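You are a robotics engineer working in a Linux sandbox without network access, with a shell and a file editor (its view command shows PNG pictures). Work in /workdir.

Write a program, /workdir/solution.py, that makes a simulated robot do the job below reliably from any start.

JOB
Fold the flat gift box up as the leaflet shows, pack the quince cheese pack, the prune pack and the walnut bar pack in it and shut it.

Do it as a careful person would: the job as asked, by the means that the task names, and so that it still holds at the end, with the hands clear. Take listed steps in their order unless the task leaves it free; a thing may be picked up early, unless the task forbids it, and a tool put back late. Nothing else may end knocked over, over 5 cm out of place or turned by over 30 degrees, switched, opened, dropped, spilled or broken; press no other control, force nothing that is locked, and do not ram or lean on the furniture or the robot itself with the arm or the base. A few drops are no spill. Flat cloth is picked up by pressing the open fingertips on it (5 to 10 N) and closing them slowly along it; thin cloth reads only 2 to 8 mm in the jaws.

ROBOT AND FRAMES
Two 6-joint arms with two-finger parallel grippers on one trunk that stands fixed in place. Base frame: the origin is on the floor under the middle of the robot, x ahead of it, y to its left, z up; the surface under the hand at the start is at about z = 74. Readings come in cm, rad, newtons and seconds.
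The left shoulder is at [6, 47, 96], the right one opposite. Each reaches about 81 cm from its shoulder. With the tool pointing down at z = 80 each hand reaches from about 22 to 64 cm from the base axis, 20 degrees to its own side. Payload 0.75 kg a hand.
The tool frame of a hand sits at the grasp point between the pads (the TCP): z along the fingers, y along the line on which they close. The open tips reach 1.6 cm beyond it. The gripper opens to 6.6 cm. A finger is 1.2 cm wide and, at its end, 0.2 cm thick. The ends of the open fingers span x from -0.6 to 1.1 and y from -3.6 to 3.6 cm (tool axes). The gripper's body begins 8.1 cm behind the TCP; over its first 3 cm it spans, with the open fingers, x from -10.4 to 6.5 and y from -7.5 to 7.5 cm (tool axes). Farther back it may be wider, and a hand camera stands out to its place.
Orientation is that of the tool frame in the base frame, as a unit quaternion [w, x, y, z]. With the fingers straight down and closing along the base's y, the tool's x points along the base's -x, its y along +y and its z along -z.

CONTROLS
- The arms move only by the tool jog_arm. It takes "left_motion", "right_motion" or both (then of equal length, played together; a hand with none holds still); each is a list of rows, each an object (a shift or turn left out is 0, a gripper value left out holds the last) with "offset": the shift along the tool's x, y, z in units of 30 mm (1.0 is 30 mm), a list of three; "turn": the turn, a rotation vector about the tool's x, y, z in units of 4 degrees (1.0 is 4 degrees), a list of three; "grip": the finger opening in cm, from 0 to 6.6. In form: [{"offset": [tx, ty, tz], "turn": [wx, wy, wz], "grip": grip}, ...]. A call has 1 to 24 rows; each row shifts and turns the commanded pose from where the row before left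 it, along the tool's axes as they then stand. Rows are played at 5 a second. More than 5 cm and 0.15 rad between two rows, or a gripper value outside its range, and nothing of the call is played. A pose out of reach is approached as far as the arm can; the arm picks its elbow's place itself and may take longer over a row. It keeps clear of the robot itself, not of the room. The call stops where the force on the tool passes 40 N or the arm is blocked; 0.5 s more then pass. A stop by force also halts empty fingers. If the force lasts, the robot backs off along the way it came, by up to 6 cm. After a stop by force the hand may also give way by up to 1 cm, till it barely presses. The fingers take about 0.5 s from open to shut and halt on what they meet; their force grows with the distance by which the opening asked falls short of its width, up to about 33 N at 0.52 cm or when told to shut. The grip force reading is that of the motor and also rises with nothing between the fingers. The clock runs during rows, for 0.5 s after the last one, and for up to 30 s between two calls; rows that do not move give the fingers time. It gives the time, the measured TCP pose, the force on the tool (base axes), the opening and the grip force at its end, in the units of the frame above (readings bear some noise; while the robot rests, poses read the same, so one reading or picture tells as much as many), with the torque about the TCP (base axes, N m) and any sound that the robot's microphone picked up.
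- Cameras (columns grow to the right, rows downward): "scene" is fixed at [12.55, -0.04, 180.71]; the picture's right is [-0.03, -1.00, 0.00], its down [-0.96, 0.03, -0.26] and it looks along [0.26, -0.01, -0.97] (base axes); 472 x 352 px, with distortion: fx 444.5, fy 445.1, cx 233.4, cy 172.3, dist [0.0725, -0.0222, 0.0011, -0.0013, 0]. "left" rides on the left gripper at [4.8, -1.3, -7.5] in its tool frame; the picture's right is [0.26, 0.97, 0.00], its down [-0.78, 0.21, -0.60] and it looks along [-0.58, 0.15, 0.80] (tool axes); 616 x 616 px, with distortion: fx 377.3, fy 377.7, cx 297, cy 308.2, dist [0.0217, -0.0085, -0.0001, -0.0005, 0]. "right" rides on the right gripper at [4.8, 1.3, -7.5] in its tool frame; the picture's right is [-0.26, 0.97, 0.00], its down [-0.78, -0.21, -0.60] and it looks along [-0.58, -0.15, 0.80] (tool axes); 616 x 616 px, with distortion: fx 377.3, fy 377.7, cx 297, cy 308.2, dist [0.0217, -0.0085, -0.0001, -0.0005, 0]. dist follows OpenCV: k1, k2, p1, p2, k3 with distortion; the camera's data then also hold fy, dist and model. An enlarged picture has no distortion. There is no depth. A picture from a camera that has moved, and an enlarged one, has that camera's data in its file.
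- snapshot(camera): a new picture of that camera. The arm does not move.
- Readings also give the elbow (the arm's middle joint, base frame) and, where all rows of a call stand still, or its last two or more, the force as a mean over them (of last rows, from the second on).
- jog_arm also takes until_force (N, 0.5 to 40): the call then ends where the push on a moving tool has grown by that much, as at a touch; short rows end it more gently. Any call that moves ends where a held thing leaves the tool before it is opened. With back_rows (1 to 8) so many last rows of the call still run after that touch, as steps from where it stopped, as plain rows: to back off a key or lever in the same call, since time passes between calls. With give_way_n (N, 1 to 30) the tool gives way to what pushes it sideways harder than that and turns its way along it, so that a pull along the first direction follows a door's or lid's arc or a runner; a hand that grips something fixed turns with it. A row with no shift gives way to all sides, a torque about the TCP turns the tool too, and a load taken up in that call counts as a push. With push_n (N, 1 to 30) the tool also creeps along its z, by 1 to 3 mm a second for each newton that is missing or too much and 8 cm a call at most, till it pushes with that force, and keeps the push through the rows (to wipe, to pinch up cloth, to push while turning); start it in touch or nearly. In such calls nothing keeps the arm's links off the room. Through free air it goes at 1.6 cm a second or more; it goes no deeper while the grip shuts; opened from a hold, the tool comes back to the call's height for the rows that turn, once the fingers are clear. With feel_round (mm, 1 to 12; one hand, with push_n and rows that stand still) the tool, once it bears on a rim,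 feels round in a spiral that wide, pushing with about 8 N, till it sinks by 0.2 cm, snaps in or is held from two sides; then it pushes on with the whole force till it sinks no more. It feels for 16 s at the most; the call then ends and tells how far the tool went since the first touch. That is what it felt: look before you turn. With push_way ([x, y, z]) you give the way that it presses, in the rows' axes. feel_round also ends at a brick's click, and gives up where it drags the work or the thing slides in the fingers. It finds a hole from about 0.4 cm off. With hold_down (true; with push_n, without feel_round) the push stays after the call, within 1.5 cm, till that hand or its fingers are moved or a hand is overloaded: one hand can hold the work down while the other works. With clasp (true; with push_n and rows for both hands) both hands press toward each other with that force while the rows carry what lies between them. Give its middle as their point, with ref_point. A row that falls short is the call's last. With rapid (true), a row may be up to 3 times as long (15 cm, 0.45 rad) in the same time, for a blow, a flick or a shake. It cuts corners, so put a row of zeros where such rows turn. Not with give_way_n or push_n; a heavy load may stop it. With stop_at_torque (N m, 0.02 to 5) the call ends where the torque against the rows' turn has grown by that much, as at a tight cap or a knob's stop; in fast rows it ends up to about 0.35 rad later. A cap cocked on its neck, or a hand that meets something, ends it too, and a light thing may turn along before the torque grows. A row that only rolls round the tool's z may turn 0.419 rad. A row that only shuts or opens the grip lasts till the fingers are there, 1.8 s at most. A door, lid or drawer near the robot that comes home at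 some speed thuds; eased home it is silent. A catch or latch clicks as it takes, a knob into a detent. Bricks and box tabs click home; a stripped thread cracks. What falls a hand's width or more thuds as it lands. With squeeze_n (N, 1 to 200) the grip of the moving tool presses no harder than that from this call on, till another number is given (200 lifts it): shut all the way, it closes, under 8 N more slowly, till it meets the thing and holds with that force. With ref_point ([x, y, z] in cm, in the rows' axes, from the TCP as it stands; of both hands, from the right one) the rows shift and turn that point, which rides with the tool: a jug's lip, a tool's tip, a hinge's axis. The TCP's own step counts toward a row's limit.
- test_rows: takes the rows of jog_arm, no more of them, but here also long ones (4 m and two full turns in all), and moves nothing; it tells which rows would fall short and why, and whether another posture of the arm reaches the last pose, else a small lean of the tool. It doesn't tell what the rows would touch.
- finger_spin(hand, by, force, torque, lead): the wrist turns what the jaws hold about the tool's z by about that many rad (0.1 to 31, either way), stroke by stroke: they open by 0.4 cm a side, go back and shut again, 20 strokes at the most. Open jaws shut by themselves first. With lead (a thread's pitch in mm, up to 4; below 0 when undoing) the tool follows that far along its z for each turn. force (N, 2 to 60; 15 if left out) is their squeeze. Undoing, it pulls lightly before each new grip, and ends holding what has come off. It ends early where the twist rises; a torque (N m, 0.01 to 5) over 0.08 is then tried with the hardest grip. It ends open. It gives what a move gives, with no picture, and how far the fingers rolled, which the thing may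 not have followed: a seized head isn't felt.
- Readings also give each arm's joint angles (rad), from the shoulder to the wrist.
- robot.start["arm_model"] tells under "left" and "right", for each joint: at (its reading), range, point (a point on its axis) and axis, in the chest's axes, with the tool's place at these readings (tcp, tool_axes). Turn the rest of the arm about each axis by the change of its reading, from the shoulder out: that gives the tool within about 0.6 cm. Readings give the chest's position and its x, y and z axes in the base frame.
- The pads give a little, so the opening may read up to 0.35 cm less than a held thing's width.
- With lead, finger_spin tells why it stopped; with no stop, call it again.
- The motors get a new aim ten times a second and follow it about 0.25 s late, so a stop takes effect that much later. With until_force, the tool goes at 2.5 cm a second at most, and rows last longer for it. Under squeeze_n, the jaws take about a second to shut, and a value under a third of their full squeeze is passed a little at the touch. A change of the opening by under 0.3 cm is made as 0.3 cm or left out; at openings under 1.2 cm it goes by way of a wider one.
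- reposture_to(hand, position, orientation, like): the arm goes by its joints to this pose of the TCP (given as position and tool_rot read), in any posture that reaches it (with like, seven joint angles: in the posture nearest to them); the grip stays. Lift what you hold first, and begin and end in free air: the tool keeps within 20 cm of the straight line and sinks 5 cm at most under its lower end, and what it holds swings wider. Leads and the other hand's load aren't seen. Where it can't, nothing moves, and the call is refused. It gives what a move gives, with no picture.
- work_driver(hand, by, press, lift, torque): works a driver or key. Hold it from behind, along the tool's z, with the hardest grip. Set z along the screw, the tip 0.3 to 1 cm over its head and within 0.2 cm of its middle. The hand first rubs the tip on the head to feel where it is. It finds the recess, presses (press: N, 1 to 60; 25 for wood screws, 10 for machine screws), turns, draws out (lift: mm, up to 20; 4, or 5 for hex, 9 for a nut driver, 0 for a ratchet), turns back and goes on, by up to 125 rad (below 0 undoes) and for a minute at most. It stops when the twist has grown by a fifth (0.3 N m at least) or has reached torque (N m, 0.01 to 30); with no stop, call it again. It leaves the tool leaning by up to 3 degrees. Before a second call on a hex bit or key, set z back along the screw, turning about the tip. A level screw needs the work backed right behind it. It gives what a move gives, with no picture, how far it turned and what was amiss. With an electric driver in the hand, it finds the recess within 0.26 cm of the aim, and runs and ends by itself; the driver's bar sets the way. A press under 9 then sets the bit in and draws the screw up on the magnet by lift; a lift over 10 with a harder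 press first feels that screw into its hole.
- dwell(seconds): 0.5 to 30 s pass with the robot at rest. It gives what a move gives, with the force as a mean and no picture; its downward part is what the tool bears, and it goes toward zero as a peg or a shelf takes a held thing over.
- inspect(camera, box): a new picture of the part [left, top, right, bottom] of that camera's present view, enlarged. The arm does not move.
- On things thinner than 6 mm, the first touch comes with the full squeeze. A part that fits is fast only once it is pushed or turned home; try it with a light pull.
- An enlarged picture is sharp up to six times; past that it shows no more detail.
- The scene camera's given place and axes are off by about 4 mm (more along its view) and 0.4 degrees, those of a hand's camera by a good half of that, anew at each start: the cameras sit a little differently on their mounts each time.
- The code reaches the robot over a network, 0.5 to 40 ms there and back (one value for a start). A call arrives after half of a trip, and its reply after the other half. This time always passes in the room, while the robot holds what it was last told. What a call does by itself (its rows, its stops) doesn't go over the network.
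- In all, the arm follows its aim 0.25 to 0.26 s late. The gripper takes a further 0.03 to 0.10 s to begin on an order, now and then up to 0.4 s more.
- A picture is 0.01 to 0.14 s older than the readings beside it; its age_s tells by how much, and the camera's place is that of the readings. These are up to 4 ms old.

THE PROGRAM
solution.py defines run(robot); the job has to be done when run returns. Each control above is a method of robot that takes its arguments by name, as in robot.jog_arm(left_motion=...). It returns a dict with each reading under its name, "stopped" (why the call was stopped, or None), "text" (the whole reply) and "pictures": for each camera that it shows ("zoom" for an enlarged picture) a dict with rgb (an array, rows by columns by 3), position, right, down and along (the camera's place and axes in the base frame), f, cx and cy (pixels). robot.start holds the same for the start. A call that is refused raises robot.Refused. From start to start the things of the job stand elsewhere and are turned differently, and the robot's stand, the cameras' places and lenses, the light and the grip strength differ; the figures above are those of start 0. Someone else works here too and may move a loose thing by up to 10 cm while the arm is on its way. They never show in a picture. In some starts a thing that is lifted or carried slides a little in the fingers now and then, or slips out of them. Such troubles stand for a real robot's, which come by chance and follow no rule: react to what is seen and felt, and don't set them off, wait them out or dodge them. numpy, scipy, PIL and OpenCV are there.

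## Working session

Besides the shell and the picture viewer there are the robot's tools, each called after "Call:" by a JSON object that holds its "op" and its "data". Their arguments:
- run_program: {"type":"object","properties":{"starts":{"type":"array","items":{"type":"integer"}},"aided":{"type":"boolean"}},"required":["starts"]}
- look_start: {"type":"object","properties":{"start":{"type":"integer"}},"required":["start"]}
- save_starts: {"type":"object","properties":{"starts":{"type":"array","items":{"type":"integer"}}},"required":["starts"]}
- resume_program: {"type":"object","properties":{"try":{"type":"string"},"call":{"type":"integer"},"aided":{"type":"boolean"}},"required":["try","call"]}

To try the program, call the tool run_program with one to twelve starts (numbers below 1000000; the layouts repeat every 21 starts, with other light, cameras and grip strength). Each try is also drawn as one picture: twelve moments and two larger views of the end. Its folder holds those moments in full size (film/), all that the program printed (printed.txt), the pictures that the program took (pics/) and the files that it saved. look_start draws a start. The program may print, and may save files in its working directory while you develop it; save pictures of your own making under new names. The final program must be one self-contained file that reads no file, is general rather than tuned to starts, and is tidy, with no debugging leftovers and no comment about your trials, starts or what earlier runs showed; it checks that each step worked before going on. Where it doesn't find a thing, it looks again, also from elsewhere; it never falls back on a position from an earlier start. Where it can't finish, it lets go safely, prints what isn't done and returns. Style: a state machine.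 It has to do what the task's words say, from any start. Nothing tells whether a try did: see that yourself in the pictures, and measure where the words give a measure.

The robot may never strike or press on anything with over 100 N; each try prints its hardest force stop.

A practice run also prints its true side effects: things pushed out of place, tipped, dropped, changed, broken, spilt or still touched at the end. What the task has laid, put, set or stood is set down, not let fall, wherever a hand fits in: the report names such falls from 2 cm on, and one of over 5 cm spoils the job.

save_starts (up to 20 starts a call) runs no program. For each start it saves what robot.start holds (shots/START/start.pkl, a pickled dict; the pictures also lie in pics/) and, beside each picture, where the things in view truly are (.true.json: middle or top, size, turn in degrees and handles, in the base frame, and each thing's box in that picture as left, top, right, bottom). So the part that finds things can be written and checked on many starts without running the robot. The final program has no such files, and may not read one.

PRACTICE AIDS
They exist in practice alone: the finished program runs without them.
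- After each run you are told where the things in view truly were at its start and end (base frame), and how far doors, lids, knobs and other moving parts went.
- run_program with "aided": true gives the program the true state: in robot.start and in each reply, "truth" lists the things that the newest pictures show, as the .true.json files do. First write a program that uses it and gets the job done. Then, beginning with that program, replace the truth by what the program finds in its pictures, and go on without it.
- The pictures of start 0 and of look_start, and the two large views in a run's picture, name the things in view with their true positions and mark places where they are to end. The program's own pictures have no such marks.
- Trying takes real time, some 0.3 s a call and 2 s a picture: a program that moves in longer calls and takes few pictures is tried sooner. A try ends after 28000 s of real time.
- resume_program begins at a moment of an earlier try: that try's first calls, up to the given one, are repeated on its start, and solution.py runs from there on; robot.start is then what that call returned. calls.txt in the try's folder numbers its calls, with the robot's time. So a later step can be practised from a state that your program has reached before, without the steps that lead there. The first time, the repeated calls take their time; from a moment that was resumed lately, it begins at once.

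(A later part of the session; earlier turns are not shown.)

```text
truly, at the start (base frame, cm): flat gift box middle [40.5, 8.1, 74.1], turned -19.0 degrees; quince cheese pack middle [38.3, -21.9, 75.1], turned 1.0 degrees; flat gift box inside top [40.5, 8.2, 74.3], turned -19.0 degrees; prune pack middle [40.8, -35.4, 75.1], turned 69.0 degrees; walnut bar pack middle [52.0, -18.3, 75.0], turned -28.0 degrees; flat gift box left side middle [29.9, 11.8, 74.1], turned to 0.0 degrees (shut 90.0, open 0.0); flat gift box front wall middle [36.6, -3.0, 74.1], turned to -0.0 degrees (shut 90.0, open 0.0); flat gift box left front ear middle [26.1, 0.6, 74.1], turned to -0.0 degrees (shut 90.0, open 0.0); flat gift box wall top middle [35.7, -5.7, 74.1], turned to -0.0 degrees (shut 90.0, open 0.0); flat gift box left back ear middle [33.7, 22.8, 74.1], turned to 0.0 degrees (shut 90.0, open 0.0); flat gift box back wall middle [44.3, 19.2, 74.1], turned to -0.0 degrees (shut 90.0, open 0.0); flat gift box inner wall middle [34.8, -8.4, 74.1], turned to 0.0 degrees (shut 90.0, open 0.0); flat gift box right side middle [51.1, 4.4, 74.1], turned to 0.0 degrees (shut 90.0, open 0.0); flat gift box right front ear middle [47.2, -6.7, 74.1], turned to -0.0 degrees (shut 90.0, open 0.0); flat gift box right back ear middle [54.9, 15.4, 74.1], turned to 0.0 degrees (shut 90.0, open 0.0); flat gift box lid middle [48.0, 29.7, 74.1], turned to 0.0 degrees (shut 90.0, open 0.0)
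truly, at the end (base frame, cm): flat gift box middle [39.3, 2.2, 74.1], turned 2.0 degrees; quince cheese pack middle [33.7, -27.6, 75.1], turned 0.0 degrees; flat gift box inside top [39.3, 2.3, 74.3], turned 2.0 degrees; prune pack middle [40.8, -35.4, 75.1], turned 69.0 degrees; walnut bar pack middle [51.4, -29.7, 75.0], turned -27.0 degrees; flat gift box inner wall middle [39.7, -8.6, 80.5], turned to 71.4 degrees (shut 90.0, open 0.0); flat gift box wall top middle [39.7, -10.3, 78.5], turned to 12.9 degrees (shut 90.0, open 0.0); flat gift box front wall middle [39.7, -8.6, 76.2], turned to 51.9 degrees (shut 90.0, open 0.0); flat gift box left front ear middle [33.7, -6.9, 76.9], turned to 88.9 degrees (shut 90.0, open 0.0); flat gift box right back ear middle [45.2, 11.1, 77.0], turned to 90.7 degrees (shut 90.0, open 0.0); flat gift box left back ear middle [33.1, 10.6, 76.9], turned to 92.9 degrees (shut 90.0, open 0.0); flat gift box right front ear middle [45.6, -6.5, 77.0], turned to 89.6 degrees (shut 90.0, open 0.0); flat gift box right side middle [48.3, 2.4, 76.7], turned to 82.9 degrees (shut 90.0, open 0.0); flat gift box left side middle [30.5, 1.9, 76.7], turned to 86.3 degrees (shut 90.0, open 0.0); flat gift box back wall middle [38.9, 13.9, 74.2], turned to 0.0 degrees (shut 90.0, open 0.0); flat gift box lid middle [38.6, 25.1, 74.2], turned to -0.0 degrees (shut 90.0, open 0.0)
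truly, parts that move: flat gift box left side turns from 90 (shut) to 0 (open) degrees: 0 at the start, 0 to 144.9 on the way, 86.3 at the end; flat gift box front wall turns from 90 (shut) to 0 (open) degrees: -0 at the start, -2.1 to 90.5 on the way, 51.9 at the end; flat gift box left front ear turns from 90 (shut) to 0 (open) degrees: -0 at the start, -24.2 to 149.6 on the way, 88.9 at the end; flat gift box wall top turns from 90 (shut) to 0 (open) degrees: -0 at the start, -7.8 to 67.4 on the way, 12.9 at the end; flat gift box left back ear turns from 90 (shut) to 0 (open) degrees: 0 at the start, -24.2 to 156.7 on the way, 92.9 at the end; flat gift box back wall turns from 90 (shut) to 0 (open) degrees: -0 at the start, -3.4 to 0.8 on the way, 0 at the end; flat gift box inner wall turns from 90 (shut) to 0 (open) degrees: 0 at the start, -0.2 to 120.2 on the way, 71.4 at the end; flat gift box right side turns from 90 (shut) to 0 (open) degrees: 0 at the start, 0 to 139.3 on the way, 82.9 at the end
Not done: the step "front_roll" and all after it, since the inner wall has caught on the ears.

start 7: the program ran to its end; ended at 1230 s after 560 calls; force stops 0; side effects: none; picture: runs/049_start7/film.png
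truly, at the start (base frame, cm): flat gift box middle [26.2, 8.6, 74.1], turned -11.0 degrees; quince cheese pack middle [26.8, -17.3, 75.1], turned 14.0 degrees; flat gift box inside top [26.3, 8.8, 74.3], turned -11.0 degrees; prune pack middle [30.2, -28.1, 75.1], turned -146.0 degrees; walnut bar pack middle [44.7, -28.8, 75.0], turned -144.0 degrees; flat gift box right side middle [37.3, 6.5, 74.1], turned to 0.0 degrees (shut 90.0, open 0.0); flat gift box right back ear middle [39.4, 18.0, 74.1], turned to 0.0 degrees (shut 90.0, open 0.0); flat gift box right front ear middle [35.0, -5.0, 74.1], turned to -0.0 degrees (shut 90.0, open 0.0); flat gift box back wall middle [28.4, 20.1, 74.1], turned to -0.0 degrees (shut 90.0, open 0.0); flat gift box front wall middle [24.0, -2.9, 74.1], turned to -0.0 degrees (shut 90.0, open 0.0); flat gift box wall top middle [23.5, -5.7, 74.1], turned to -0.0 degrees (shut 90.0, open 0.0); flat gift box left side middle [15.2, 10.7, 74.1], turned to 0.0 degrees (shut 90.0, open 0.0); flat gift box inner wall middle [23.0, -8.5, 74.1], turned to 0.0 degrees (shut 90.0, open 0.0); flat gift box left back ear middle [17.4, 22.2, 74.1], turned to 0.0 degrees (shut 90.0, open 0.0); box leaflet middle [62.3, 19.7, 87.3], turned -73.0 degrees; flat gift box right lid wing middle [40.6, 29.6, 74.1], turned to 0.0 degrees (shut 90.0, open 0.0)
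truly, at the end (base frame, cm): flat gift box middle [37.1, -7.6, 74.1], turned 0.0 degrees; flat gift box inside top [37.1, -7.4, 74.3], turned 0.0 degrees; box leaflet middle [62.5, 19.7, 87.3], turned -74.0 degrees
truly, parts that move: flat gift box right side turns from 90 (shut) to 0 (open) degrees: 0 at the start, 0 to 139.5 on the way, 89.6 at the end; flat gift box right back ear turns from 90 (shut) to 0 (open) degrees: 0 at the start, -10.1 to 157.5 on the way, 90.5 at the end; flat gift box right front ear turns from 90 (shut) to 0 (open) degrees: -0 at the start, -10.1 to 149.1 on the way, 89.6 at the end; flat gift box back wall turns from 90 (shut) to 0 (open) degrees: -0 at the start, -2.1 to 90.6 on the way, 87.7 at the end; flat gift box front wall turns from 90 (shut) to 0 (open) degrees: -0 at the start, -0.8 to 90.5 on the way, 89.4 at the end; flat gift box wall top turns from 90 (shut) to 0 (open) degrees: -0 at the start, -0.1 to 96.4 on the way, 88.4 at the end; flat gift box left side turns from 90 (shut) to 0 (open) degrees: 0 at the start, 0 to 144.4 on the way, 89.6 at the end; flat gift box inner wall turns from 90 (shut) to 0 (open) degrees: 0 at the start, -0.3 to 106.7 on the way, 90.8 at the end
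The box is folded, packed and shut.

start 8: the program ran to its end; ended at 1253 s after 605 calls; force stops 0; side effects: none; picture: runs/049_start8/film.png
truly, at the start (base frame, cm): flat gift box middle [41.7, 14.9, 74.1], turned 19.0 degrees; quince cheese pack middle [51.5, -31.0, 75.1], turned -104.0 degrees; flat gift box inside top [41.7, 15.0, 74.3], turned 19.0 degrees; prune pack middle [39.8, -31.9, 75.1], turned -149.0 degrees; walnut bar pack middle [44.9, -17.0, 75.0], turned 144.0 degrees; flat gift box left side middle [31.1, 11.3, 74.1], turned to 0.0 degrees (shut 90.0, open 0.0); flat gift box left front ear middle [34.9, 0.2, 74.1], turned to -0.0 degrees (shut 90.0, open 0.0); flat gift box front wall middle [45.5, 3.8, 74.1], turned to -0.0 degrees (shut 90.0, open 0.0); flat gift box left back ear middle [27.4, 22.3, 74.1], turned to 0.0 degrees (shut 90.0, open 0.0); flat gift box wall top middle [46.4, 1.0, 74.1], turned to -0.0 degrees (shut 90.0, open 0.0); flat gift box back wall middle [38.0, 26.0, 74.1], turned to -0.0 degrees (shut 90.0, open 0.0); flat gift box inner wall middle [47.3, -1.7, 74.1], turned to 0.0 degrees (shut 90.0, open 0.0); flat gift box right side middle [52.4, 18.5, 74.1], turned to 0.0 degrees (shut 90.0, open 0.0); flat gift box right front ear middle [56.1, 7.3, 74.1], turned to -0.0 degrees (shut 90.0, open 0.0); flat gift box right back ear middle [48.6, 29.5, 74.1], turned to 0.0 degrees (shut 90.0, open 0.0); flat gift box left lid wing middle [24.6, 33.6, 74.1], turned to 0.0 degrees (shut 90.0, open 0.0)
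truly, at the end (base frame, cm): flat gift box middle [37.5, -5.2, 74.1], turned -5.0 degrees; flat gift box inside top [37.6, -5.0, 74.3], turned -5.0 degrees; flat gift box wall top middle [36.8, -14.0, 79.3], turned to 76.7 degrees (shut 90.0, open 0.0); flat gift box front wall middle [36.8, -14.3, 76.7], turned to 89.6 degrees (shut 90.0, open 0.0); flat gift box inner wall middle [36.8, -13.6, 76.9], turned to 102.3 degrees (shut 90.0, open 0.0); flat gift box lid flap middle [36.9, -13.2, 76.6], turned to 86.1 degrees (shut 90.0, open 0.0); flat gift box lid middle [37.6, -4.5, 79.0], turned to 93.8 degrees (shut 90.0, open 0.0); flat gift box left side middle [28.9, -4.4, 76.7], turned to 89.6 degrees (shut 90.0, open 0.0); flat gift box left lid wing middle [29.5, -4.1, 77.0], turned to 93.6 degrees (shut 90.0, open 0.0); flat gift box back wall middle [38.3, 4.0, 76.7], turned to 87.9 degrees (shut 90.0, open 0.0)
truly, parts that move: flat gift box left side turns from 90 (shut) to 0 (open) degrees: 0 at the start, 0 to 143 on the way, 89.6 at the end; flat gift box left front ear turns from 90 (shut) to 0 (open) degrees: -0 at the start, -18.8 to 150.1 on the way, 89.6 at the end; flat gift box front wall turns from 90 (shut) to 0 (open) degrees: -0 at the start, -0.6 to 90.5 on the way, 89.6 at the end; flat gift box left back ear turns from 90 (shut) to 0 (open) degrees: 0 at the start, -18.8 to 156.4 on the way, 91.6 at the end; flat gift box wall top turns from 90 (shut) to 0 (open) degrees: -0 at the start, -0.8 to 80.2 on the way, 76.7 at the end; flat gift box back wall turns from 90 (shut) to 0 (open) degrees: -0 at the start, -2.1 to 90.5 on the way, 87.9 at the end; flat gift box inner wall turns from 90 (shut) to 0 (open) degrees: 0 at the start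, -0.4 to 108.6 on the way, 102.3 at the end; flat gift box right side turns from 90 (shut) to 0 (open) degrees: 0 at the start, 0 to 139.6 on the way, 89.6 at the end
The box is folded, packed and shut.

start 9: the program ran to its end; ended at 672 s after 339 calls; force stops 0; side effects: none; picture: runs/049_start9/film.png
truly, at the start (base frame, cm): flat gift box middle [46.2, 8.3, 74.1], turned -14.0 degrees; quince cheese pack middle [35.4, -18.5, 75.1], turned -65.0 degrees; flat gift box inside top [46.2, 8.5, 74.3], turned -14.0 degrees; prune pack middle [41.1, -34.3, 75.1], turned -165.0 degrees; walnut bar pack middle [49.0, -23.1, 75.0], turned 125.0 degrees; flat gift box left side middle [35.3, 11.1, 74.1], turned to 0.0 degrees (shut 90.0, open 0.0); flat gift box left front ear middle [32.4, -0.3, 74.1], turned to -0.0 degrees (shut 90.0, open 0.0); flat gift box left back ear middle [38.2, 22.4, 74.1], turned to 0.0 degrees (shut 90.0, open 0.0); flat gift box front wall middle [43.3, -3.1, 74.1], turned to -0.0 degrees (shut 90.0, open 0.0); flat gift box wall top middle [42.6, -5.9, 74.1], turned to -0.0 degrees (shut 90.0, open 0.0); flat gift box back wall middle [49.1, 19.7, 74.1], turned to -0.0 degrees (shut 90.0, open 0.0); flat gift box inner wall middle [41.9, -8.6, 74.1], turned to 0.0 degrees (shut 90.0, open 0.0); flat gift box right side middle [57.1, 5.5, 74.1], turned to 0.0 degrees (shut 90.0, open 0.0); flat gift box right front ear middle [54.1, -5.9, 74.1], turned to -0.0 degrees (shut 90.0, open 0.0); flat gift box left lid wing middle [42.1, 33.4, 74.1], turned to 0.0 degrees (shut 90.0, open 0.0); flat gift box right back ear middle [59.9, 16.8, 74.1], turned to 0.0 degrees (shut 90.0, open 0.0)
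truly, at the end (base frame, cm): flat gift box middle [32.7, 10.9, 74.2], turned 8.0 degrees; quince cheese pack middle [32.6, -27.2, 75.1], turned 0.0 degrees; flat gift box inside top [32.7, 11.0, 74.3], turned 8.0 degrees; prune pack middle [41.1, -34.3, 75.1], turned -165.0 degrees; walnut bar pack middle [49.6, -28.9, 75.0], turned 125.0 degrees; flat gift box lid flap middle [28.0, 44.2, 74.2], turned to 0.2 degrees (shut 90.0, open 0.0); flat gift box lid middle [29.5, 33.5, 74.1], turned to 0.1 degrees (shut 90.0, open 0.0); flat gift box right lid wing middle [39.5, 35.3, 74.2], turned to 0.2 degrees (shut 90.0, open 0.0); flat gift box left lid wing middle [19.3, 32.4, 74.2], turned to 0.2 degrees (shut 90.0, open 0.0); flat gift box left back ear middle [21.7, 21.0, 76.7], turned to -13.0 degrees (shut 90.0, open 0.0); flat gift box back wall middle [31.1, 22.5, 74.2], turned to -0.2 degrees (shut 90.0, open 0.0); flat gift box right back ear middle [42.2, 24.0, 74.2], turned to 0.2 degrees (shut 90.0, open 0.0); flat gift box left side middle [24.0, 9.6, 76.7], turned to 85.9 degrees (shut 90.0, open 0.0); flat gift box right side middle [43.8, 12.4, 74.2], turned to 0.0 degrees (shut 90.0, open 0.0); flat gift box inner wall middle [35.2, -6.4, 74.2], turned to -0.0 degrees (shut 90.0, open 0.0)
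truly, parts that move: flat gift box left side turns from 90 (shut) to 0 (open) degrees: 0 at the start, 0 to 147 on the way, 85.9 at the end; flat gift box left front ear turns from 90 (shut) to 0 (open) degrees: -0 at the start, -28.7 to 0.1 on the way, -13 at the end; flat gift box left back ear turns from 90 (shut) to 0 (open) degrees: 0 at the start, -28.6 to 0 on the way, -13 at the end; flat gift box front wall turns from 90 (shut) to 0 (open) degrees: -0 at the start, -0.1 to 0.4 on the way, 0.2 at the end; flat gift box wall top turns from 90 (shut) to 0 (open) degrees: -0 at the start, -0.3 to 0.5 on the way, 0 at the end; flat gift box back wall turns from 90 (shut) to 0 (open) degrees: -0 at the start, -0.5 to 0.1 on the way, -0.2 at the end; flat gift box inner wall turns from 90 (shut) to 0 (open) degrees: 0 at the start, -0.1 to 0.4 on the way, -0 at the end; flat gift box right side turns from 90 (shut) to 0 (open) degrees: 0 at the start, 0 to 1 on the way, 0 at the end
Not done: the step "sides" and all after it, since the fold "far" has sprung back.

start 10: the program ran to its end; ended at 1215 s after 561 calls; force stops 0; side effects: none; picture: runs/049_start10/film.png
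truly, at the start (base frame, cm): flat gift box middle [43.8, -0.8, 74.1], turned 18.0 degrees; quince cheese pack middle [26.1, -21.6, 75.1], turned 92.0 degrees; flat gift box inside top [43.7, -0.6, 74.3], turned 18.0 degrees; prune pack middle [38.3, -33.3, 75.1], turned 83.0 degrees; walnut bar pack middle [52.8, -30.9, 75.0], turned -129.0 degrees; flat gift box left back ear middle [29.5, 6.9, 74.1], turned to 0.0 degrees (shut 90.0, open 0.0); flat gift box left side middle [33.1, -4.2, 74.1], turned to 0.0 degrees (shut 90.0, open 0.0); flat gift box left front ear middle [36.7, -15.4, 74.1], turned to -0.0 degrees (shut 90.0, open 0.0); flat gift box back wall middle [40.2, 10.4, 74.1], turned to -0.0 degrees (shut 90.0, open 0.0); flat gift box left lid wing middle [26.9, 18.2, 74.1], turned to 0.0 degrees (shut 90.0, open 0.0); flat gift box inner wall middle [49.1, -17.4, 74.1], turned to 0.0 degrees (shut 90.0, open 0.0); flat gift box wall top middle [48.2, -14.7, 74.1], turned to -0.0 degrees (shut 90.0, open 0.0); flat gift box lid middle [36.7, 21.0, 74.1], turned to 0.0 degrees (shut 90.0, open 0.0); flat gift box front wall middle [47.4, -12.0, 74.1], turned to -0.0 degrees (shut 90.0, open 0.0); flat gift box right back ear middle [50.8, 13.8, 74.1], turned to 0.0 degrees (shut 90.0, open 0.0); flat gift box right side middle [54.4, 2.7, 74.1], turned to 0.0 degrees (shut 90.0, open 0.0)
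truly, at the end (base frame, cm): flat gift box middle [36.7, -8.1, 74.1], turned 0.0 degrees; flat gift box wall top middle [36.6, -17.0, 79.3], turned to 88.5 degrees (shut 90.0, open 0.0); flat gift box front wall middle [36.6, -17.3, 76.7], turned to 89.4 degrees (shut 90.0, open 0.0); flat gift box lid flap middle [36.6, -16.1, 77.7], turned to 88.7 degrees (shut 90.0, open 0.0); flat gift box inner wall middle [36.6, -16.6, 76.8], turned to 90.7 degrees (shut 90.0, open 0.0)
truly, parts that move: flat gift box left back ear turns from 90 (shut) to 0 (open) degrees: 0 at the start, -19.2 to 157.4 on the way, 89.4 at the end; flat gift box left side turns from 90 (shut) to 0 (open) degrees: 0 at the start, 0 to 143.1 on the way, 89.2 at the end; flat gift box left front ear turns from 90 (shut) to 0 (open) degrees: -0 at the start, -19.2 to 150.6 on the way, 89.6 at the end; flat gift box back wall turns from 90 (shut) to 0 (open) degrees: -0 at the start, -2.2 to 90.6 on the way, 87.4 at the end; flat gift box left lid wing turns from 90 (shut) to 0 (open) degrees: 0 at the start, 0 to 154.2 on the way, 91.2 at the end; flat gift box inner wall turns from 90 (shut) to 0 (open) degrees: 0 at the start, -0.3 to 108.8 on the way, 90.7 at the end; flat gift box wall top turns from 90 (shut) to 0 (open) degrees: -0 at the start, -1.7 to 93.4 on the way, 88.5 at the end; flat gift box lid turns from 90 (shut) to 0 (open) degrees: 0 at the start, -2.6 to 90.7 on the way, 90.6 at the end
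The box is folded, packed and shut.

start 11: the program ran to its end; ended at 1198 s after 581 calls; force stops 1, the hardest at 40 N; side effects: none; picture: runs/049_start11/film.png
truly, at the start (base frame, cm): flat gift box middle [35.4, 10.3, 74.1], turned -28.0 degrees; quince cheese pack middle [26.6, -18.5, 75.1], turned -26.0 degrees; flat gift box inside top [35.5, 10.4, 74.3], turned -28.0 degrees; prune pack middle [56.6, -30.6, 75.1], turned 46.0 degrees; walnut bar pack middle [43.4, -16.1, 75.0], turned 82.0 degrees; flat gift box front wall middle [29.9, -0.1, 74.1], turned to -0.0 degrees (shut 90.0, open 0.0); flat gift box wall top middle [28.6, -2.6, 74.1], turned to -0.0 degrees (shut 90.0, open 0.0); flat gift box right side middle [45.3, 5.0, 74.1], turned to 0.0 degrees (shut 90.0, open 0.0); flat gift box right front ear middle [39.8, -5.3, 74.1], turned to -0.0 degrees (shut 90.0, open 0.0); flat gift box inner wall middle [27.2, -5.1, 74.1], turned to 0.0 degrees (shut 90.0, open 0.0); flat gift box left side middle [25.5, 15.6, 74.1], turned to -0.0 degrees (shut 90.0, open 0.0); flat gift box left front ear middle [20.0, 5.2, 74.1], turned to -0.0 degrees (shut 90.0, open 0.0); flat gift box back wall middle [41.0, 20.6, 74.1], turned to -0.0 degrees (shut 90.0, open 0.0); flat gift box right back ear middle [50.8, 15.3, 74.1], turned to 0.0 degrees (shut 90.0, open 0.0); flat gift box left back ear middle [31.0, 25.9, 74.1], turned to 0.0 degrees (shut 90.0, open 0.0); flat gift box lid middle [46.2, 30.5, 74.1], turned to 0.0 degrees (shut 90.0, open 0.0)
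truly, at the end (base frame, cm): flat gift box middle [35.4, -7.1, 74.1], turned 3.0 degrees; flat gift box wall top middle [35.9, -16.0, 79.3], turned to 89.9 degrees (shut 90.0, open 0.0); flat gift box front wall middle [35.9, -16.3, 76.7], turned to 89.4 degrees (shut 90.0, open 0.0); flat gift box lid flap middle [35.8, -15.1, 77.6], turned to 88.5 degrees (shut 90.0, open 0.0); flat gift box inner wall middle [35.9, -15.6, 76.7], turned to 89.3 degrees (shut 90.0, open 0.0); flat gift box lid middle [35.4, -6.4, 79.5], turned to 90.9 degrees (shut 90.0, open 0.0); flat gift box left lid wing middle [27.3, -7.2, 77.5], turned to 92.5 degrees (shut 90.0, open 0.0); flat gift box left side middle [26.8, -7.5, 76.7], turned to 89.3 degrees (shut 90.0, open 0.0); flat gift box right lid wing middle [43.6, -6.4, 77.5], turned to 91.4 degrees (shut 90.0, open 0.0); flat gift box right side middle [44.1, -6.7, 76.7], turned to 89.3 degrees (shut 90.0, open 0.0)
truly, parts that move: flat gift box front wall turns from 90 (shut) to 0 (open) degrees: -0 at the start, -1.3 to 90.5 on the way, 89.4 at the end; flat gift box wall top turns from 90 (shut) to 0 (open) degrees: -0 at the start, -0.4 to 93.9 on the way, 89.9 at the end; flat gift box right side turns from 90 (shut) to 0 (open) degrees: 0 at the start, 0 to 138.7 on the way, 89.3 at the end; flat gift box right front ear turns from 90 (shut) to 0 (open) degrees: -0 at the start, -8.4 to 150.9 on the way, 89.6 at the end; flat gift box inner wall turns from 90 (shut) to 0 (open) degrees: 0 at the start, -0.2 to 102.4 on the way, 89.3 at the end; flat gift box left side turns from 90 (shut) to 0 (open) degrees: -0 at the start, -0 to 147.1 on the way, 89.3 at the end; flat gift box left front ear turns from 90 (shut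) to 0 (open) degrees: -0 at the start, -29 to 150.6 on the way, 89.6 at the end; flat gift box back wall turns from 90 (shut) to 0 (open) degrees: -0 at the start, -2.1 to 90.5 on the way, 87.4 at the end
The box is folded, packed and shut.

start 12: the program ran to its end; ended at 813 s after 386 calls; force stops 1, the hardest at 40 N; side effects: none; picture: runs/049_start12/film.png
truly, at the start (base frame, cm): flat gift box middle [44.8, 9.1, 74.1], turned 17.0 degrees; quince cheese pack middle [26.4, -35.2, 75.1], turned -54.0 degrees; flat gift box inside top [44.7, 9.2, 74.3], turned 17.0 degrees; prune pack middle [46.2, -30.2, 75.1], turned -14.0 degrees; walnut bar pack middle [25.2, -8.9, 75.0], turned -92.0 degrees; flat gift box left side middle [34.0, 5.8, 74.1], turned to 0.0 degrees (shut 90.0, open 0.0); flat gift box left front ear middle [37.5, -5.5, 74.1], turned to -0.0 degrees (shut 90.0, open 0.0); flat gift box left back ear middle [30.6, 16.9, 74.1], turned to 0.0 degrees (shut 90.0, open 0.0); flat gift box front wall middle [48.2, -2.2, 74.1], turned to -0.0 degrees (shut 90.0, open 0.0); flat gift box wall top middle [49.1, -4.9, 74.1], turned to -0.0 degrees (shut 90.0, open 0.0); flat gift box inner wall middle [49.9, -7.6, 74.1], turned to 0.0 degrees (shut 90.0, open 0.0); flat gift box back wall middle [41.3, 20.3, 74.1], turned to -0.0 degrees (shut 90.0, open 0.0); flat gift box left lid wing middle [28.2, 28.3, 74.1], turned to 0.0 degrees (shut 90.0, open 0.0); flat gift box right side middle [55.5, 12.4, 74.1], turned to 0.0 degrees (shut 90.0, open 0.0); flat gift box right front ear middle [58.9, 1.1, 74.1], turned to -0.0 degrees (shut 90.0, open 0.0); flat gift box lid middle [38.0, 31.0, 74.1], turned to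 0.0 degrees (shut 90.0, open 0.0)
truly, at the end (base frame, cm): flat gift box middle [40.5, 1.1, 74.1], turned 3.0 degrees; quince cheese pack middle [26.4, -35.2, 75.1], turned -54.0 degrees; flat gift box inside top [40.5, 1.3, 74.3], turned 3.0 degrees; prune pack middle [46.2, -30.2, 75.1], turned -14.0 degrees; walnut bar pack middle [31.6, -27.3, 75.0], turned 179.0 degrees; flat gift box inner wall middle [41.0, -9.3, 80.3], turned to 61.4 degrees (shut 90.0, open 0.0); flat gift box wall top middle [41.1, -11.3, 78.5], turned to 31.8 degrees (shut 90.0, open 0.0); flat gift box front wall middle [41.0, -9.7, 76.2], turned to 51.1 degrees (shut 90.0, open 0.0); flat gift box left front ear middle [35.0, -8.0, 77.0], turned to 90.0 degrees (shut 90.0, open 0.0); flat gift box right back ear middle [46.1, 10.1, 77.0], turned to 93.1 degrees (shut 90.0, open 0.0); flat gift box left back ear middle [34.0, 9.5, 76.9], turned to 91.9 degrees (shut 90.0, open 0.0); flat gift box right front ear middle [47.0, -7.5, 77.0], turned to 88.5 degrees (shut 90.0, open 0.0); flat gift box right side middle [49.4, 1.5, 76.7], turned to 83.2 degrees (shut 90.0, open 0.0); flat gift box left side middle [31.6, 0.6, 76.7], turned to 84.8 degrees (shut 90.0, open 0.0); flat gift box back wall middle [39.9, 12.8, 74.2], turned to 0.0 degrees (shut 90.0, open 0.0); flat gift box lid middle [39.3, 24.0, 74.2], turned to -0.0 degrees (shut 90.0, open 0.0)
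truly, parts that move: flat gift box left side turns from 90 (shut) to 0 (open) degrees: 0 at the start, 0 to 142.4 on the way, 84.8 at the end; flat gift box left front ear turns from 90 (shut) to 0 (open) degrees: -0 at the start, -17.3 to 151.4 on the way, 90 at the end; flat gift box left back ear turns from 90 (shut) to 0 (open) degrees: 0 at the start, -17.3 to 154.8 on the way, 91.9 at the end; flat gift box front wall turns from 90 (shut) to 0 (open) degrees: -0 at the start, -1.4 to 89.4 on the way, 51.1 at the end; flat gift box wall top turns from 90 (shut) to 0 (open) degrees: -0 at the start, -0.3 to 97.2 on the way, 31.8 at the end; flat gift box inner wall turns from 90 (shut) to 0 (open) degrees: 0 at the start, -0.1 to 109.1 on the way, 61.4 at the end; flat gift box back wall turns from 90 (shut) to 0 (open) degrees: -0 at the start, -1.6 to 5.6 on the way, 0 at the end; flat gift box left lid wing turns from 90 (shut) to 0 (open) degrees: 0 at the start, 0 to 0.2 on the way, 0.1 at the end
Not done: the step "front_roll" and all after it, since the inner wall has caught on the ears.

start 16: the program ran to its end; ended at 1269 s after 640 calls; force stops 1, the hardest at 40 N; side effects: none; picture: runs/049_start16/film.png
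truly, at the start (base frame, cm): flat gift box middle [50.8, 21.3, 74.1], turned -9.0 degrees; quince cheese pack middle [40.8, -30.9, 75.1], turned -174.0 degrees; flat gift box inside top [50.8, 21.5, 74.3], turned -9.0 degrees; prune pack middle [41.0, -13.5, 75.1], turned 131.0 degrees; walnut bar pack middle [57.1, -10.8, 75.0], turned 104.0 degrees; flat gift box left front ear middle [37.9, 11.5, 74.1], turned to -0.0 degrees (shut 90.0, open 0.0); flat gift box left side middle [39.7, 23.1, 74.1], turned to 0.0 degrees (shut 90.0, open 0.0); flat gift box front wall middle [48.9, 9.7, 74.1], turned to -0.0 degrees (shut 90.0, open 0.0); flat gift box wall top middle [48.5, 6.9, 74.1], turned to -0.0 degrees (shut 90.0, open 0.0); flat gift box inner wall middle [48.0, 4.1, 74.1], turned to 0.0 degrees (shut 90.0, open 0.0); flat gift box left back ear middle [41.5, 34.6, 74.1], turned to 0.0 degrees (shut 90.0, open 0.0); flat gift box back wall middle [52.6, 32.9, 74.1], turned to -0.0 degrees (shut 90.0, open 0.0); flat gift box right front ear middle [60.0, 8.0, 74.1], turned to -0.0 degrees (shut 90.0, open 0.0); flat gift box right side middle [61.9, 19.6, 74.1], turned to 0.0 degrees (shut 90.0, open 0.0); flat gift box right back ear middle [63.7, 31.1, 74.1], turned to 0.0 degrees (shut 90.0, open 0.0); flat gift box left lid wing middle [44.3, 45.9, 74.1], turned to 0.0 degrees (shut 90.0, open 0.0)
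truly, at the end (base frame, cm): flat gift box middle [36.3, -6.3, 74.1], turned 5.0 degrees; flat gift box wall top middle [37.2, -15.1, 79.3], turned to 82.4 degrees (shut 90.0, open 0.0); flat gift box left front ear middle [31.4, -15.6, 76.7], turned to 89.6 degrees (shut 90.0, open 0.0); flat gift box front wall middle [37.2, -15.4, 76.7], turned to 89.5 degrees (shut 90.0, open 0.0); flat gift box inner wall middle [37.1, -14.7, 76.8], turned to 96.8 degrees (shut 90.0, open 0.0); flat gift box lid flap middle [37.1, -14.3, 76.9], turned to 88.0 degrees (shut 90.0, open 0.0); flat gift box left back ear middle [29.7, 1.8, 76.7], turned to 93.1 degrees (shut 90.0, open 0.0); flat gift box back wall middle [35.5, 2.9, 76.7], turned to 88.9 degrees (shut 90.0, open 0.0); flat gift box lid middle [36.3, -5.7, 79.1], turned to 92.1 degrees (shut 90.0, open 0.0); flat gift box left side middle [27.7, -7.1, 76.7], turned to 89.4 degrees (shut 90.0, open 0.0); flat gift box left lid wing middle [28.2, -6.8, 77.1], turned to 91.0 degrees (shut 90.0, open 0.0)
truly, parts that move: flat gift box left front ear turns from 90 (shut) to 0 (open) degrees: -0 at the start, -22.9 to 149 on the way, 89.6 at the end; flat gift box left side turns from 90 (shut) to 0 (open) degrees: 0 at the start, 0 to 146.2 on the way, 89.4 at the end; flat gift box front wall turns from 90 (shut) to 0 (open) degrees: -0 at the start, -1.4 to 90.5 on the way, 89.5 at the end; flat gift box wall top turns from 90 (shut) to 0 (open) degrees: -0 at the start, -0.3 to 96.3 on the way, 82.4 at the end; flat gift box inner wall turns from 90 (shut) to 0 (open) degrees: 0 at the start, -0.2 to 110.1 on the way, 96.8 at the end; flat gift box left back ear turns from 90 (shut) to 0 (open) degrees: 0 at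 the start, -23.2 to 156.9 on the way, 93.1 at the end; flat gift box back wall turns from 90 (shut) to 0 (open) degrees: -0 at the start, -2.2 to 90.5 on the way, 88.9 at the end; flat gift box right front ear turns from 90 (shut) to 0 (open) degrees: -0 at the start, -10.9 to 151 on the way, 89.6 at the end
The box is folded, packed and shut.

start 18: the program ran to its end; ended at 1177 s after 566 calls; force stops 0; side effects: none; picture: runs/049_start18/film.png
truly, at the start (base frame, cm): flat gift box middle [36.9, 8.2, 74.1], turned 2.0 degrees; quince cheese pack middle [35.8, -31.6, 75.1], turned -73.0 degrees; flat gift box inside top [36.9, 8.4, 74.3], turned 2.0 degrees; prune pack middle [28.4, -18.6, 75.1], turned -156.0 degrees; walnut bar pack middle [44.8, -29.8, 75.0], turned -92.0 degrees; flat gift box left side middle [25.7, 7.8, 74.1], turned to 0.0 degrees (shut 90.0, open 0.0); flat gift box left front ear middle [26.1, -3.9, 74.1], turned to -0.0 degrees (shut 90.0, open 0.0); flat gift box front wall middle [37.3, -3.5, 74.1], turned to -0.0 degrees (shut 90.0, open 0.0); flat gift box wall top middle [37.4, -6.4, 74.1], turned to -0.0 degrees (shut 90.0, open 0.0); flat gift box left back ear middle [25.3, 19.5, 74.1], turned to 0.0 degrees (shut 90.0, open 0.0); flat gift box inner wall middle [37.5, -9.2, 74.1], turned to 0.0 degrees (shut 90.0, open 0.0); flat gift box back wall middle [36.5, 19.9, 74.1], turned to -0.0 degrees (shut 90.0, open 0.0); flat gift box right side middle [48.1, 8.6, 74.1], turned to 0.0 degrees (shut 90.0, open 0.0); flat gift box right front ear middle [48.5, -3.2, 74.1], turned to -0.0 degrees (shut 90.0, open 0.0); flat gift box right back ear middle [47.7, 20.3, 74.1], turned to 0.0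 degrees (shut 90.0, open 0.0); flat gift box left lid wing middle [25.9, 31.1, 74.1], turned to 0.0 degrees (shut 90.0, open 0.0)
truly, at the end (base frame, cm): flat gift box wall top middle [36.8, -15.5, 79.3], turned to 88.4 degrees (shut 90.0, open 0.0); flat gift box left front ear middle [31.0, -15.6, 76.7], turned to 89.6 degrees (shut 90.0, open 0.0); flat gift box front wall middle [36.8, -15.9, 76.7], turned to 89.4 degrees (shut 90.0, open 0.0); flat gift box inner wall middle [36.7, -15.1, 76.8], turned to 90.8 degrees (shut 90.0, open 0.0); flat gift box lid flap middle [36.7, -14.7, 76.8], turned to 86.6 degrees (shut 90.0, open 0.0); flat gift box lid middle [36.6, -6.0, 79.1], turned to 93.2 degrees (shut 90.0, open 0.0); flat gift box left side middle [28.0, -6.8, 76.7], turned to 89.5 degrees (shut 90.0, open 0.0); flat gift box left lid wing middle [28.4, -6.4, 77.0], turned to 89.7 degrees (shut 90.0, open 0.0); flat gift box right lid wing middle [44.7, -6.2, 77.1], turned to 94.8 degrees (shut 90.0, open 0.0)
truly, parts that move: flat gift box left side turns from 90 (shut) to 0 (open) degrees: 0 at the start, 0 to 142.2 on the way, 89.5 at the end; flat gift box left front ear turns from 90 (shut) to 0 (open) degrees: -0 at the start, -16.8 to 149.9 on the way, 89.6 at the end; flat gift box front wall turns from 90 (shut) to 0 (open) degrees: -0 at the start, -2.5 to 90.4 on the way, 89.4 at the end; flat gift box wall top turns from 90 (shut) to 0 (open) degrees: -0 at the start, -0.1 to 97.2 on the way, 88.4 at the end; flat gift box left back ear turns from 90 (shut) to 0 (open) degrees: 0 at the start, -16.7 to 157.1 on the way, 90.1 at the end; flat gift box inner wall turns from 90 (shut) to 0 (open) degrees: 0 at the start, -0.1 to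 101.3 on the way, 90.8 at the end; flat gift box back wall turns from 90 (shut) to 0 (open) degrees: -0 at the start, -2.2 to 90.5 on the way, 88.1 at the end; flat gift box right side turns from 90 (shut) to 0 (open) degrees: 0 at the start, 0 to 140 on the way, 89.4 at the end
The box is folded, packed and shut.
```

```bash
cd /workdir/dev; ./s 049; cat /tmp/show.sh
```

```text
049_start1 orient0 calibrate4 clear20 sides70 > > ears152 > front_up235 > front_top259 > front_roll276 > click back_up298 (lid -3/7) wings_in317 > flap_in363 wings_upright380 (back -0/11) (back -0/11) lid_up414 pack440 shut_lid495 
  END back?=88 front=89 inner=93 near_be=89 near_fe=90 near_wing=95 near=89 lid=91 flap=88 far_be?=89 far_fe?=90 far_wing=91 far=89 top=86 real=1734
049_start10 orient0 calibrate4 clear22 sides41 > (near 26/6) 
  !! sides 85 the fold "near" has sprung back
     > ears155 > > front_up260 > front_top285 > front_roll303 click back_up328 wings_in347 flap_in381 wings_upright398 > (back 0/13) lid_up448 pack474 shut_lid530 
  END back?=87 front=89 inner=91 near_be?=89 near_fe=90 near_wing?=91 near?=89 lid?=91 flap=89 far_be?=89 far_fe?=90 far_wing?=92 far?=89 top=88 real=1914
049_start11 orient0 calibrate4 clear22 sides57 > 
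  !! sides 84 stopped in row 2 (right hand): the force on the tool passed its limit at 40 N (the readings are from after the st
     > (near 30/40) > ears176 > > front_up275 > front_top301 > front_roll319 > click back_up343 wings_in361 > flap_in407 wings_upright424 > lid_up468 pack494 shut_lid551 
  END back?=87 front=89 inner=89 near_be?=89 near_fe=90 near_wing=92 near=89 lid=91 flap=88 far_be?=89 far_fe?=90 far_wing=91 far=89 top=90 real=2008
049_start12 orient0 calibrate4 clear22 sides43 > (near 96/84) > ears126 > > front_up233 > front_top258 > front_roll274 > 
  !! front_roll 283 the inner wall has not rolled in
     (top 45/71) (inner 62/103) > (front 91/51) 
  !! front_roll 310 stopped in row 7 (right hand): the force on the tool passed its limit at 40 N (the readings are from after 
     > 
  !! front_roll 345 the inner wall has caught on the ears
     (top 45/34) > 
  !! front_roll 364 the inner wall has caught on the ears
     > 
  !! front_roll 383 the inner wall has caught on the ears
     
  END front=51 inner=61 near_be=92 near_fe=90 near=85 far_be=93 far_fe=88 far=83 top=32 real=1266
049_start16 orient0 calibrate4 clear23 sides57 > (near 22/0) (near 13/0) 
  !! sides 116 the fold "near" has sprung back
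     (near 23/0) 
  !! sides 143 the fold "near" has sprung back
     > ears201 > front_up291 > 
  !! front_up 302 stopped in row 4 (right hand): the force on the tool passed its limit at 40 N (the readings are from after th
     > front_top335 > front_roll352 > click back_up377 wings_in397 > flap_in443 wings_upright460 > lid_up512 pack540 shut_lid604 
  END back=89 front=90 inner=97 near_be=93 near_fe=90 near_wing=91 near=89 lid=92 flap=88 far_be?=92 far_fe?=90 far_wing?=95 far?=89 top=82 real=2135
049_start18 orient0 calibrate4 clear22 sides44 > (near 99/84) > ears132 > > front_up255 > (inner 22/0) front_top279 > front_roll297 > click back_up320 wings_in339 flap_in374 wings_upright391 > (back -0/11) lid_up446 pack473 shut_lid532 
  END back?=88 front=89 inner=91 near_be?=90 near_fe=90 near_wing=90 near=90 lid=93 flap=87 far_be?=92 far_fe?=90 far_wing=95 far?=89 top=88 real=1876
049_start4 orient0 calibrate4 clear23 sides58 > 
  !! sides 89 stopped in row 2 (right hand): the force on the tool passed its limit at 40 N (the readings are from after the st
     > ears169 > front_up262 > front_top286 > front_roll303 click back_up326 wings_in345 > flap_in390 wings_upright407 (back -1/10) lid_up451 pack477 shut_lid539 
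  END back=88 front=90 inner=96 near_be=90 near_fe=90 near_wing?=94 near?=89 lid?=92 flap=88 far_be?=91 far_fe?=90 far_wing?=95 far?=89 top=83 real=1875
049_start5 orient0 calibrate4 clear19 sides38 > > ears122 > front_up214 > 
  !! front_up 227 stopped in row 2 (right hand): the force on the tool passed its limit at 40 N (the readings are from after th
     > front_top261 > front_roll279 click back_up302 wings_in321 > flap_in367 wings_upright384 (back -0/14) > lid_up437 pack463 shut_lid522 
  END back?=88 front=90 inner=95 near_be?=93 near_fe=90 near_wing=90 near=89 lid=92 flap=88 far_be?=93 far_fe?=90 far_wing?=95 far?=89 top=84 real=1760
049_start6 orient0 calibrate4 clear22 sides53 > (far 20/-0) 
  !! sides 122 the fold "far" has sprung back
     > ears168 > > > front_up289 > front_top314 > front_roll333 > 
  !! front_roll 356 the tabs have not clicked
     
  !! front_roll 374 the inner wall has caught on the ears
     (top 46/15) 
  !! front_roll 392 the inner wall has caught on the ears
     
  !! front_roll 411 the inner wall has caught on the ears
     
  !! front_roll 430 the inner wall has caught on the ears
     
  END front=52 inner=71 near_be=93 near_fe=89 near=86 far_be=91 far_fe=90 far=83 top=13 real=1474
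049_start7 orient0 calibrate4 clear19 sides47 > > ears136 > > front_up242 > front_top267 > front_roll282 > click back_up305 wings_in324 > > flap_in380 wings_upright395 > (back 0/11) > lid_up452 pack476 shut_lid529 
  END back?=88 front?=89 inner?=91 near_be?=90 near_fe?=90 near_wing?=91 near?=90 lid?=94 flap?=86 far_be?=90 far_fe?=90 far_wing?=92 far?=90 top?=88 real=2075
049_start8 orient0 calibrate4 clear23 sides45 > (near 23/4) 
  !! sides 85 the fold "near" has sprung back
     > ears138 > front_up228 > front_top252 > front_roll268 
  !! front_roll 291 the tabs have not clicked
     (top 45/75) (inner 62/104) 
  !! front_roll 326 the tabs have not clicked
     click back_up371 wings_in390 > flap_in434 wings_upright449 lid_up484 pack507 
  !! pack 536 stopped in row 6 (right hand): the held thing left the tool; the commanded pose is now the measured one
     shut_lid575 
  END back=88 front=90 inner=102 near_be=92 near_fe=90 near_wing=94 near=90 lid=94 flap=86 far_be?=92 far_fe?=90 far_wing?=91 far?=90 top=77 real=2036
049_start9 orient0 calibrate4 clear23 sides56 (near 28/6) 
  !! sides 80 the fold "near" has sprung back
     > (far 22/-0) (far 32/-0) 
  !! sides 151 the fold "far" has sprung back
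     > (far 25/-0) (far 88/0) (far 27/0) 
  !! sides 182 the fold "far" has sprung back
     > 
  !! sides 227 the fold "far" has sprung back
     > (far 25/-0) (far 88/-0) (far 27/-0) 
  !! sides 276 the fold "far" has sprung back
     > 
  !! sides 339 the fold "far" has sprung back
     
  END near_be=-13 near_fe?=-13 near=86 far_fe?=1 real=1001
show () 
{ 
    cut -c1-${W:-190} /workdir/runs/${R:-046}_start$1/log.txt | awk -v a=$2 -v b=$3 '{ if (match($0,/^\[[0-9]+\]/)) n=substr($0,2,RLENGTH-2)+0; else if (match($0,/n=[0-9]+/)) n=substr($0,RSTART+2,RLENGTH-2)+0; if (n>=a && n<=b) print }' | grep -v "^SETBACK.*stopped" | sed 's/the force on the tool passed its limit at/F/; s/(the readings.*//'
}
```

```bash
. /tmp/show.sh; export R=049 W=210; show 9 56 182 | sed 's/WRONG.*}//' | cut -c1-200
```

```text
== sides n=56 t=94 real=114
   choose left 1.3 (-6, 10, 1) [4.0, -8.0, 0.6, -0.0, 0.7, -0.7]
[58] look r 0.78 137 d=[-0.2,0.1,-0.2]   
[60] bear 22 sent 8 idle 6 r:[3.7,-7.9,0.8] e=[-0.3,0.1,0.1] F=[-4,-4,19] g=5.04  
[61] bear 22 sent 14 idle 6 r:[3.7,-7.9,0.8] e=[-0.3,0.1,0.1] F=[1,-1,26] g=5.07  
[63] look l* 0.57 64 d=[-0.3,-0.5,0.3]   
[65] look l* 0.47 43 d=[-0.3,-0.5,-0.1]   
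[66] down l:[-14.7,-5.8,0.0] e=[-0.3,0.2,-0.1] F=[-8,10,14] g=6.6  
[68] in l:[-13.7,-5.9,0.0] e=[0.0,0.1,-0.0] F=[-20,15,12] g=6.6 r:[3.6,-7.4,0.8] e=[-0.4,0.1,0.1] F=[4,-1,22] g=4.86  
[69] up l:[-9.4,-4.8,4.2] e=[1.8,1.2,-0.2] F=[-8,8,3] g=6.6 near=6 box=46.8,7.9,-15
[71] look l* 0.28 27 d=[-0.4,-0.1,0.1]   
[72] beside l:[-14.3,-6.3,0.4] e=[-0.0,-0.1,0.1] F=[-5,6,3] g=6.6  box=46.9,7.9,-15
[74] over l:[-4.8,-5.4,1.6] e=[0.2,0.9,-0.9] F=[-8,10,3] g=3.54 near=8 box=47.1,7.9,-15
[75] held l:[-4.7,-5.4,1.6] e=[0.3,1.0,-0.9] F=[-6,6,2] g=3.54  box=47.1,8.0,-15
[80] look s 0.94 379 d=[-0.3,0.1,0.3]   box=47.1,8.1,-15
SETBACK sides 80 the fold "near" has sprung back
[83] look s 0.95 384 d=[-0.3,0.1,0.3]   
== sides n=83 t=151 real=195
   choose left 1.3 (-3, 10, 1) [4.0, -5.0, 0.6, -0.0, 0.7, -0.7]
[85] look r 0.90 141 d=[-0.3,0.1,0.3]   
[87] bear 22 sent 8 idle 5 r:[3.8,-4.9,0.8] e=[-0.2,0.1,0.1] F=[-6,-7,21] g=5.01  
[88] bear 22 sent 12 idle 5 r:[3.8,-4.9,0.8] e=[-0.2,0.1,0.1] F=[-2,-3,23] g=5.01  
[89] bear 22 sent 15 idle 5 r:[3.8,-4.9,0.8] e=[-0.2,0.1,0.1] F=[1,0,28] g=5.01  
[91] look l* 0.49 50 d=[-0.2,-0.0,0.5]   
[93] look l* 0.45 35 d=[-0.2,-0.0,0.4]   
[94] down l:[-14.5,-3.0,-0.0] e=[-0.1,0.0,-0.1] F=[-6,8,12] g=6.6  
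[96] in l:[-13.2,-3.1,0.0] e=[0.5,-0.1,0.0] F=[-20,14,8] g=6.6 r:[3.9,-5.1,0.8] e=[0.0,-0.2,0.1] F=[11,1,22] g=4.89  box=47.5,7.8,-15
[97] up l:[-10.5,-2.7,4.0] e=[0.7,0.3,-0.4] F=[-13,9,5] g=6.6 near=63 box=47.6,7.7,-15
[99] look l* 0.46 41 d=[-0.4,0.3,-0.0]  near=29 box=47.7,7.7,-15
[100] beside l:[-14.2,-3.2,0.3] e=[0.1,-0.0,-0.1] F=[-6,6,3] g=6.6  
[102] over l:[-5.3,-3.2,2.5] e=[-0.3,0.2,0.0] F=[-14,12,15] g=3.69 near_be=-15 near_fe=-15 near=143 box=47.8,7.8,-16
[103] held l:[-5.1,-3.2,2.3] e=[-0.1,0.2,-0.2] F=[-10,6,10] g=3.66 near_be=-29 near_fe=-29 near=147 box=47.9,7.8,-16
[108] look s 0.95 435 d=[-0.3,0.1,0.7]  near_be=-13 near_fe?=-13 near=87 box=47.9,8.0,-16
== sides n=108 t=208 real=294
   choose left -9.0 None 
   place [34.0, 10.0, 0.0] 0.4
[110] look r 0.71 70 d=[-0.4,-0.1,0.8]   
[112] bear 7 sent 1 idle 3 r:[-0.2,-14.0,0.3] e=[-0.2,-0.0,-0.1] F=[-1,0,6] g=5.01  
[113] bear 7 sent 4 idle 3 r:[-0.2,-14.0,0.3] e=[-0.2,-0.0,-0.1] F=[-3,-2,10] g=5.01  
[115] look l 0.83 38 d=[-0.4,-0.1,0.7]   
[117] bear 7 sent 1 idle 4 l:[-0.1,22.1,0.4] e=[-0.2,-0.1,-0.1] F=[0,0,6] g=4.98  
[118] bear 7 sent 4 idle 4 l:[-0.1,22.1,0.3] e=[-0.2,-0.0,-0.1] F=[-4,2,11] g=4.98  
[119] wiped l:[-20.0,20.0,0.4] e=[-0.6,0.3,-0.0] F=[8,-3,3] g=4.98 r:[-10.7,-15.5,0.4] e=[-0.8,-0.3,-0.0] F=[7,5,4] g=5.04  box=35.9,10.1,-7
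[120] dragged l:[-20.0,19.9,0.4] e=[-0.6,0.3,-0.1] F=[-10,11,27] g=4.8 r:[-10.6,-15.5,0.4] e=[-0.7,-0.3,-0.1] F=[-9,-13,20] g=4.98  box=35.8,10.1,-7
[125] look s 0.64 250 d=[-0.2,-0.0,-0.2]   box=36.2,10.4,-6
   choose left 0.2 (-3, 10, -1) [-4.0, -5.0, 0.6, -0.1, 0.7, -0.7]
[127] look r 0.66 84 d=[-0.2,-0.0,-0.1]   
[129] bear 22 sent 8 idle 5 r:[-4.3,-4.9,0.8] e=[-0.3,0.1,0.1] F=[-7,-13,23] g=5.04  box=36.2,10.6,-7
[130] bear 22 sent 12 idle 5 r:[-4.3,-4.9,0.8] e=[-0.3,0.1,0.1] F=[-1,-6,27] g=5.07  
[133] look l* 0.52 64 d=[-0.3,-0.3,0.7]   box=36.3,10.6,-7
[135] look l* 0.39 33 d=[-0.2,-0.3,0.7]   
[136] down l:[14.0,-3.2,-0.1] e=[-0.4,-0.2,-0.2] F=[6,-6,13] g=6.48  
[138] in l:[13.1,-2.6,-0.0] e=[-0.6,0.4,0.1] F=[21,-8,0] g=6.6 r:[-4.5,-4.7,0.8] e=[-0.3,0.3,0.1] F=[-9,-5,25] g=5.19  box=35.6,11.3,-3
[139] up l:[7.9,-3.7,2.1] e=[-3.3,-0.7,-2.2] F=[13,-12,-5] g=6.57  box=35.6,11.5,-2
[141] look l* 0.37 35 d=[0.0,-1.7,0.2]   
[143] beside l:[14.3,-3.2,0.2] e=[-0.1,-0.0,-0.1] F=[-1,0,3] g=6.57  
[145] over l:[3.3,-3.2,0.9] e=[-1.7,0.2,-1.6] F=[9,-10,-6] g=3.51  
[146] held l:[3.2,-3.3,1.1] e=[-1.8,0.1,-1.5] F=[5,-6,-5] g=3.51  
[151] look s 0.61 232 d=[-0.1,-0.0,0.4]   box=35.6,11.4,-2
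SETBACK sides 151 the fold "far" has sprung back
[154] look s 0.61 234 d=[-0.2,-0.0,0.3]   
== sides n=154 t=303 real=445
   choose left 0.3 (-6, 10, -1) [-4.0, -8.0, 0.6, -0.1, 0.7, -0.7]
   place [34.0, 10.0, 0.0] 0.4
[156] look r 0.72 82 d=[-0.2,0.0,0.4]   
[158] bear 22 sent 8 idle 6 r:[-4.1,-8.1,0.8] e=[-0.1,-0.1,0.1] F=[-5,-5,18] g=5.01  
[159] bear 22 sent 14 idle 6 r:[-4.0,-8.1,0.8] e=[-0.0,-0.1,0.0] F=[-2,-5,27] g=5.01  
[162] look l* 0.52 63 d=[-0.2,-0.1,0.4]   box=35.6,11.5,-2
[164] look l* 0.44 39 d=[-0.1,-0.1,0.4]   
[165] down l:[14.1,-6.1,-0.1] e=[-0.3,-0.1,-0.2] F=[8,-6,12] g=6.51  
[167] in l:[11.7,-6.5,0.0] e=[-2.0,-0.5,0.1] F=[17,-5,2] g=6.6 r:[-2.1,-8.4,0.8] e=[2.0,-0.4,0.0] F=[-3,-2,22] g=5.01 near=86 box=33.2,11.6,2
[168] up l:[7.5,-6.7,2.0] e=[-3.7,-0.7,-2.4] F=[11,-13,-6] g=6.6  box=32.1,11.5,3
[170] look l* 0.02 2 d=[3.4,-0.1,-4.6]   
[172] beside l:[14.2,-6.2,0.3] e=[-0.1,-0.0,-0.1] F=[-13,13,3] g=6.6  
[174] over l:[3.0,-6.1,0.5] e=[-2.0,0.3,-2.1] F=[10,-11,-6] g=3.51  box=32.2,11.5,3
[175] held l:[2.9,-6.2,0.6] e=[-2.1,0.2,-1.9] F=[6,-7,-4] g=3.51  
[180] look s* 0.14 54 d=[3.3,-0.4,-3.6]   box=32.2,11.8,2
   find [32.0, 12.0, 0.04] 0.43
[182] look s* 0.57 197 d=[-0.1,-0.1,0.6]   
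SETBACK sides 182 the fold "far" has sprung back
```

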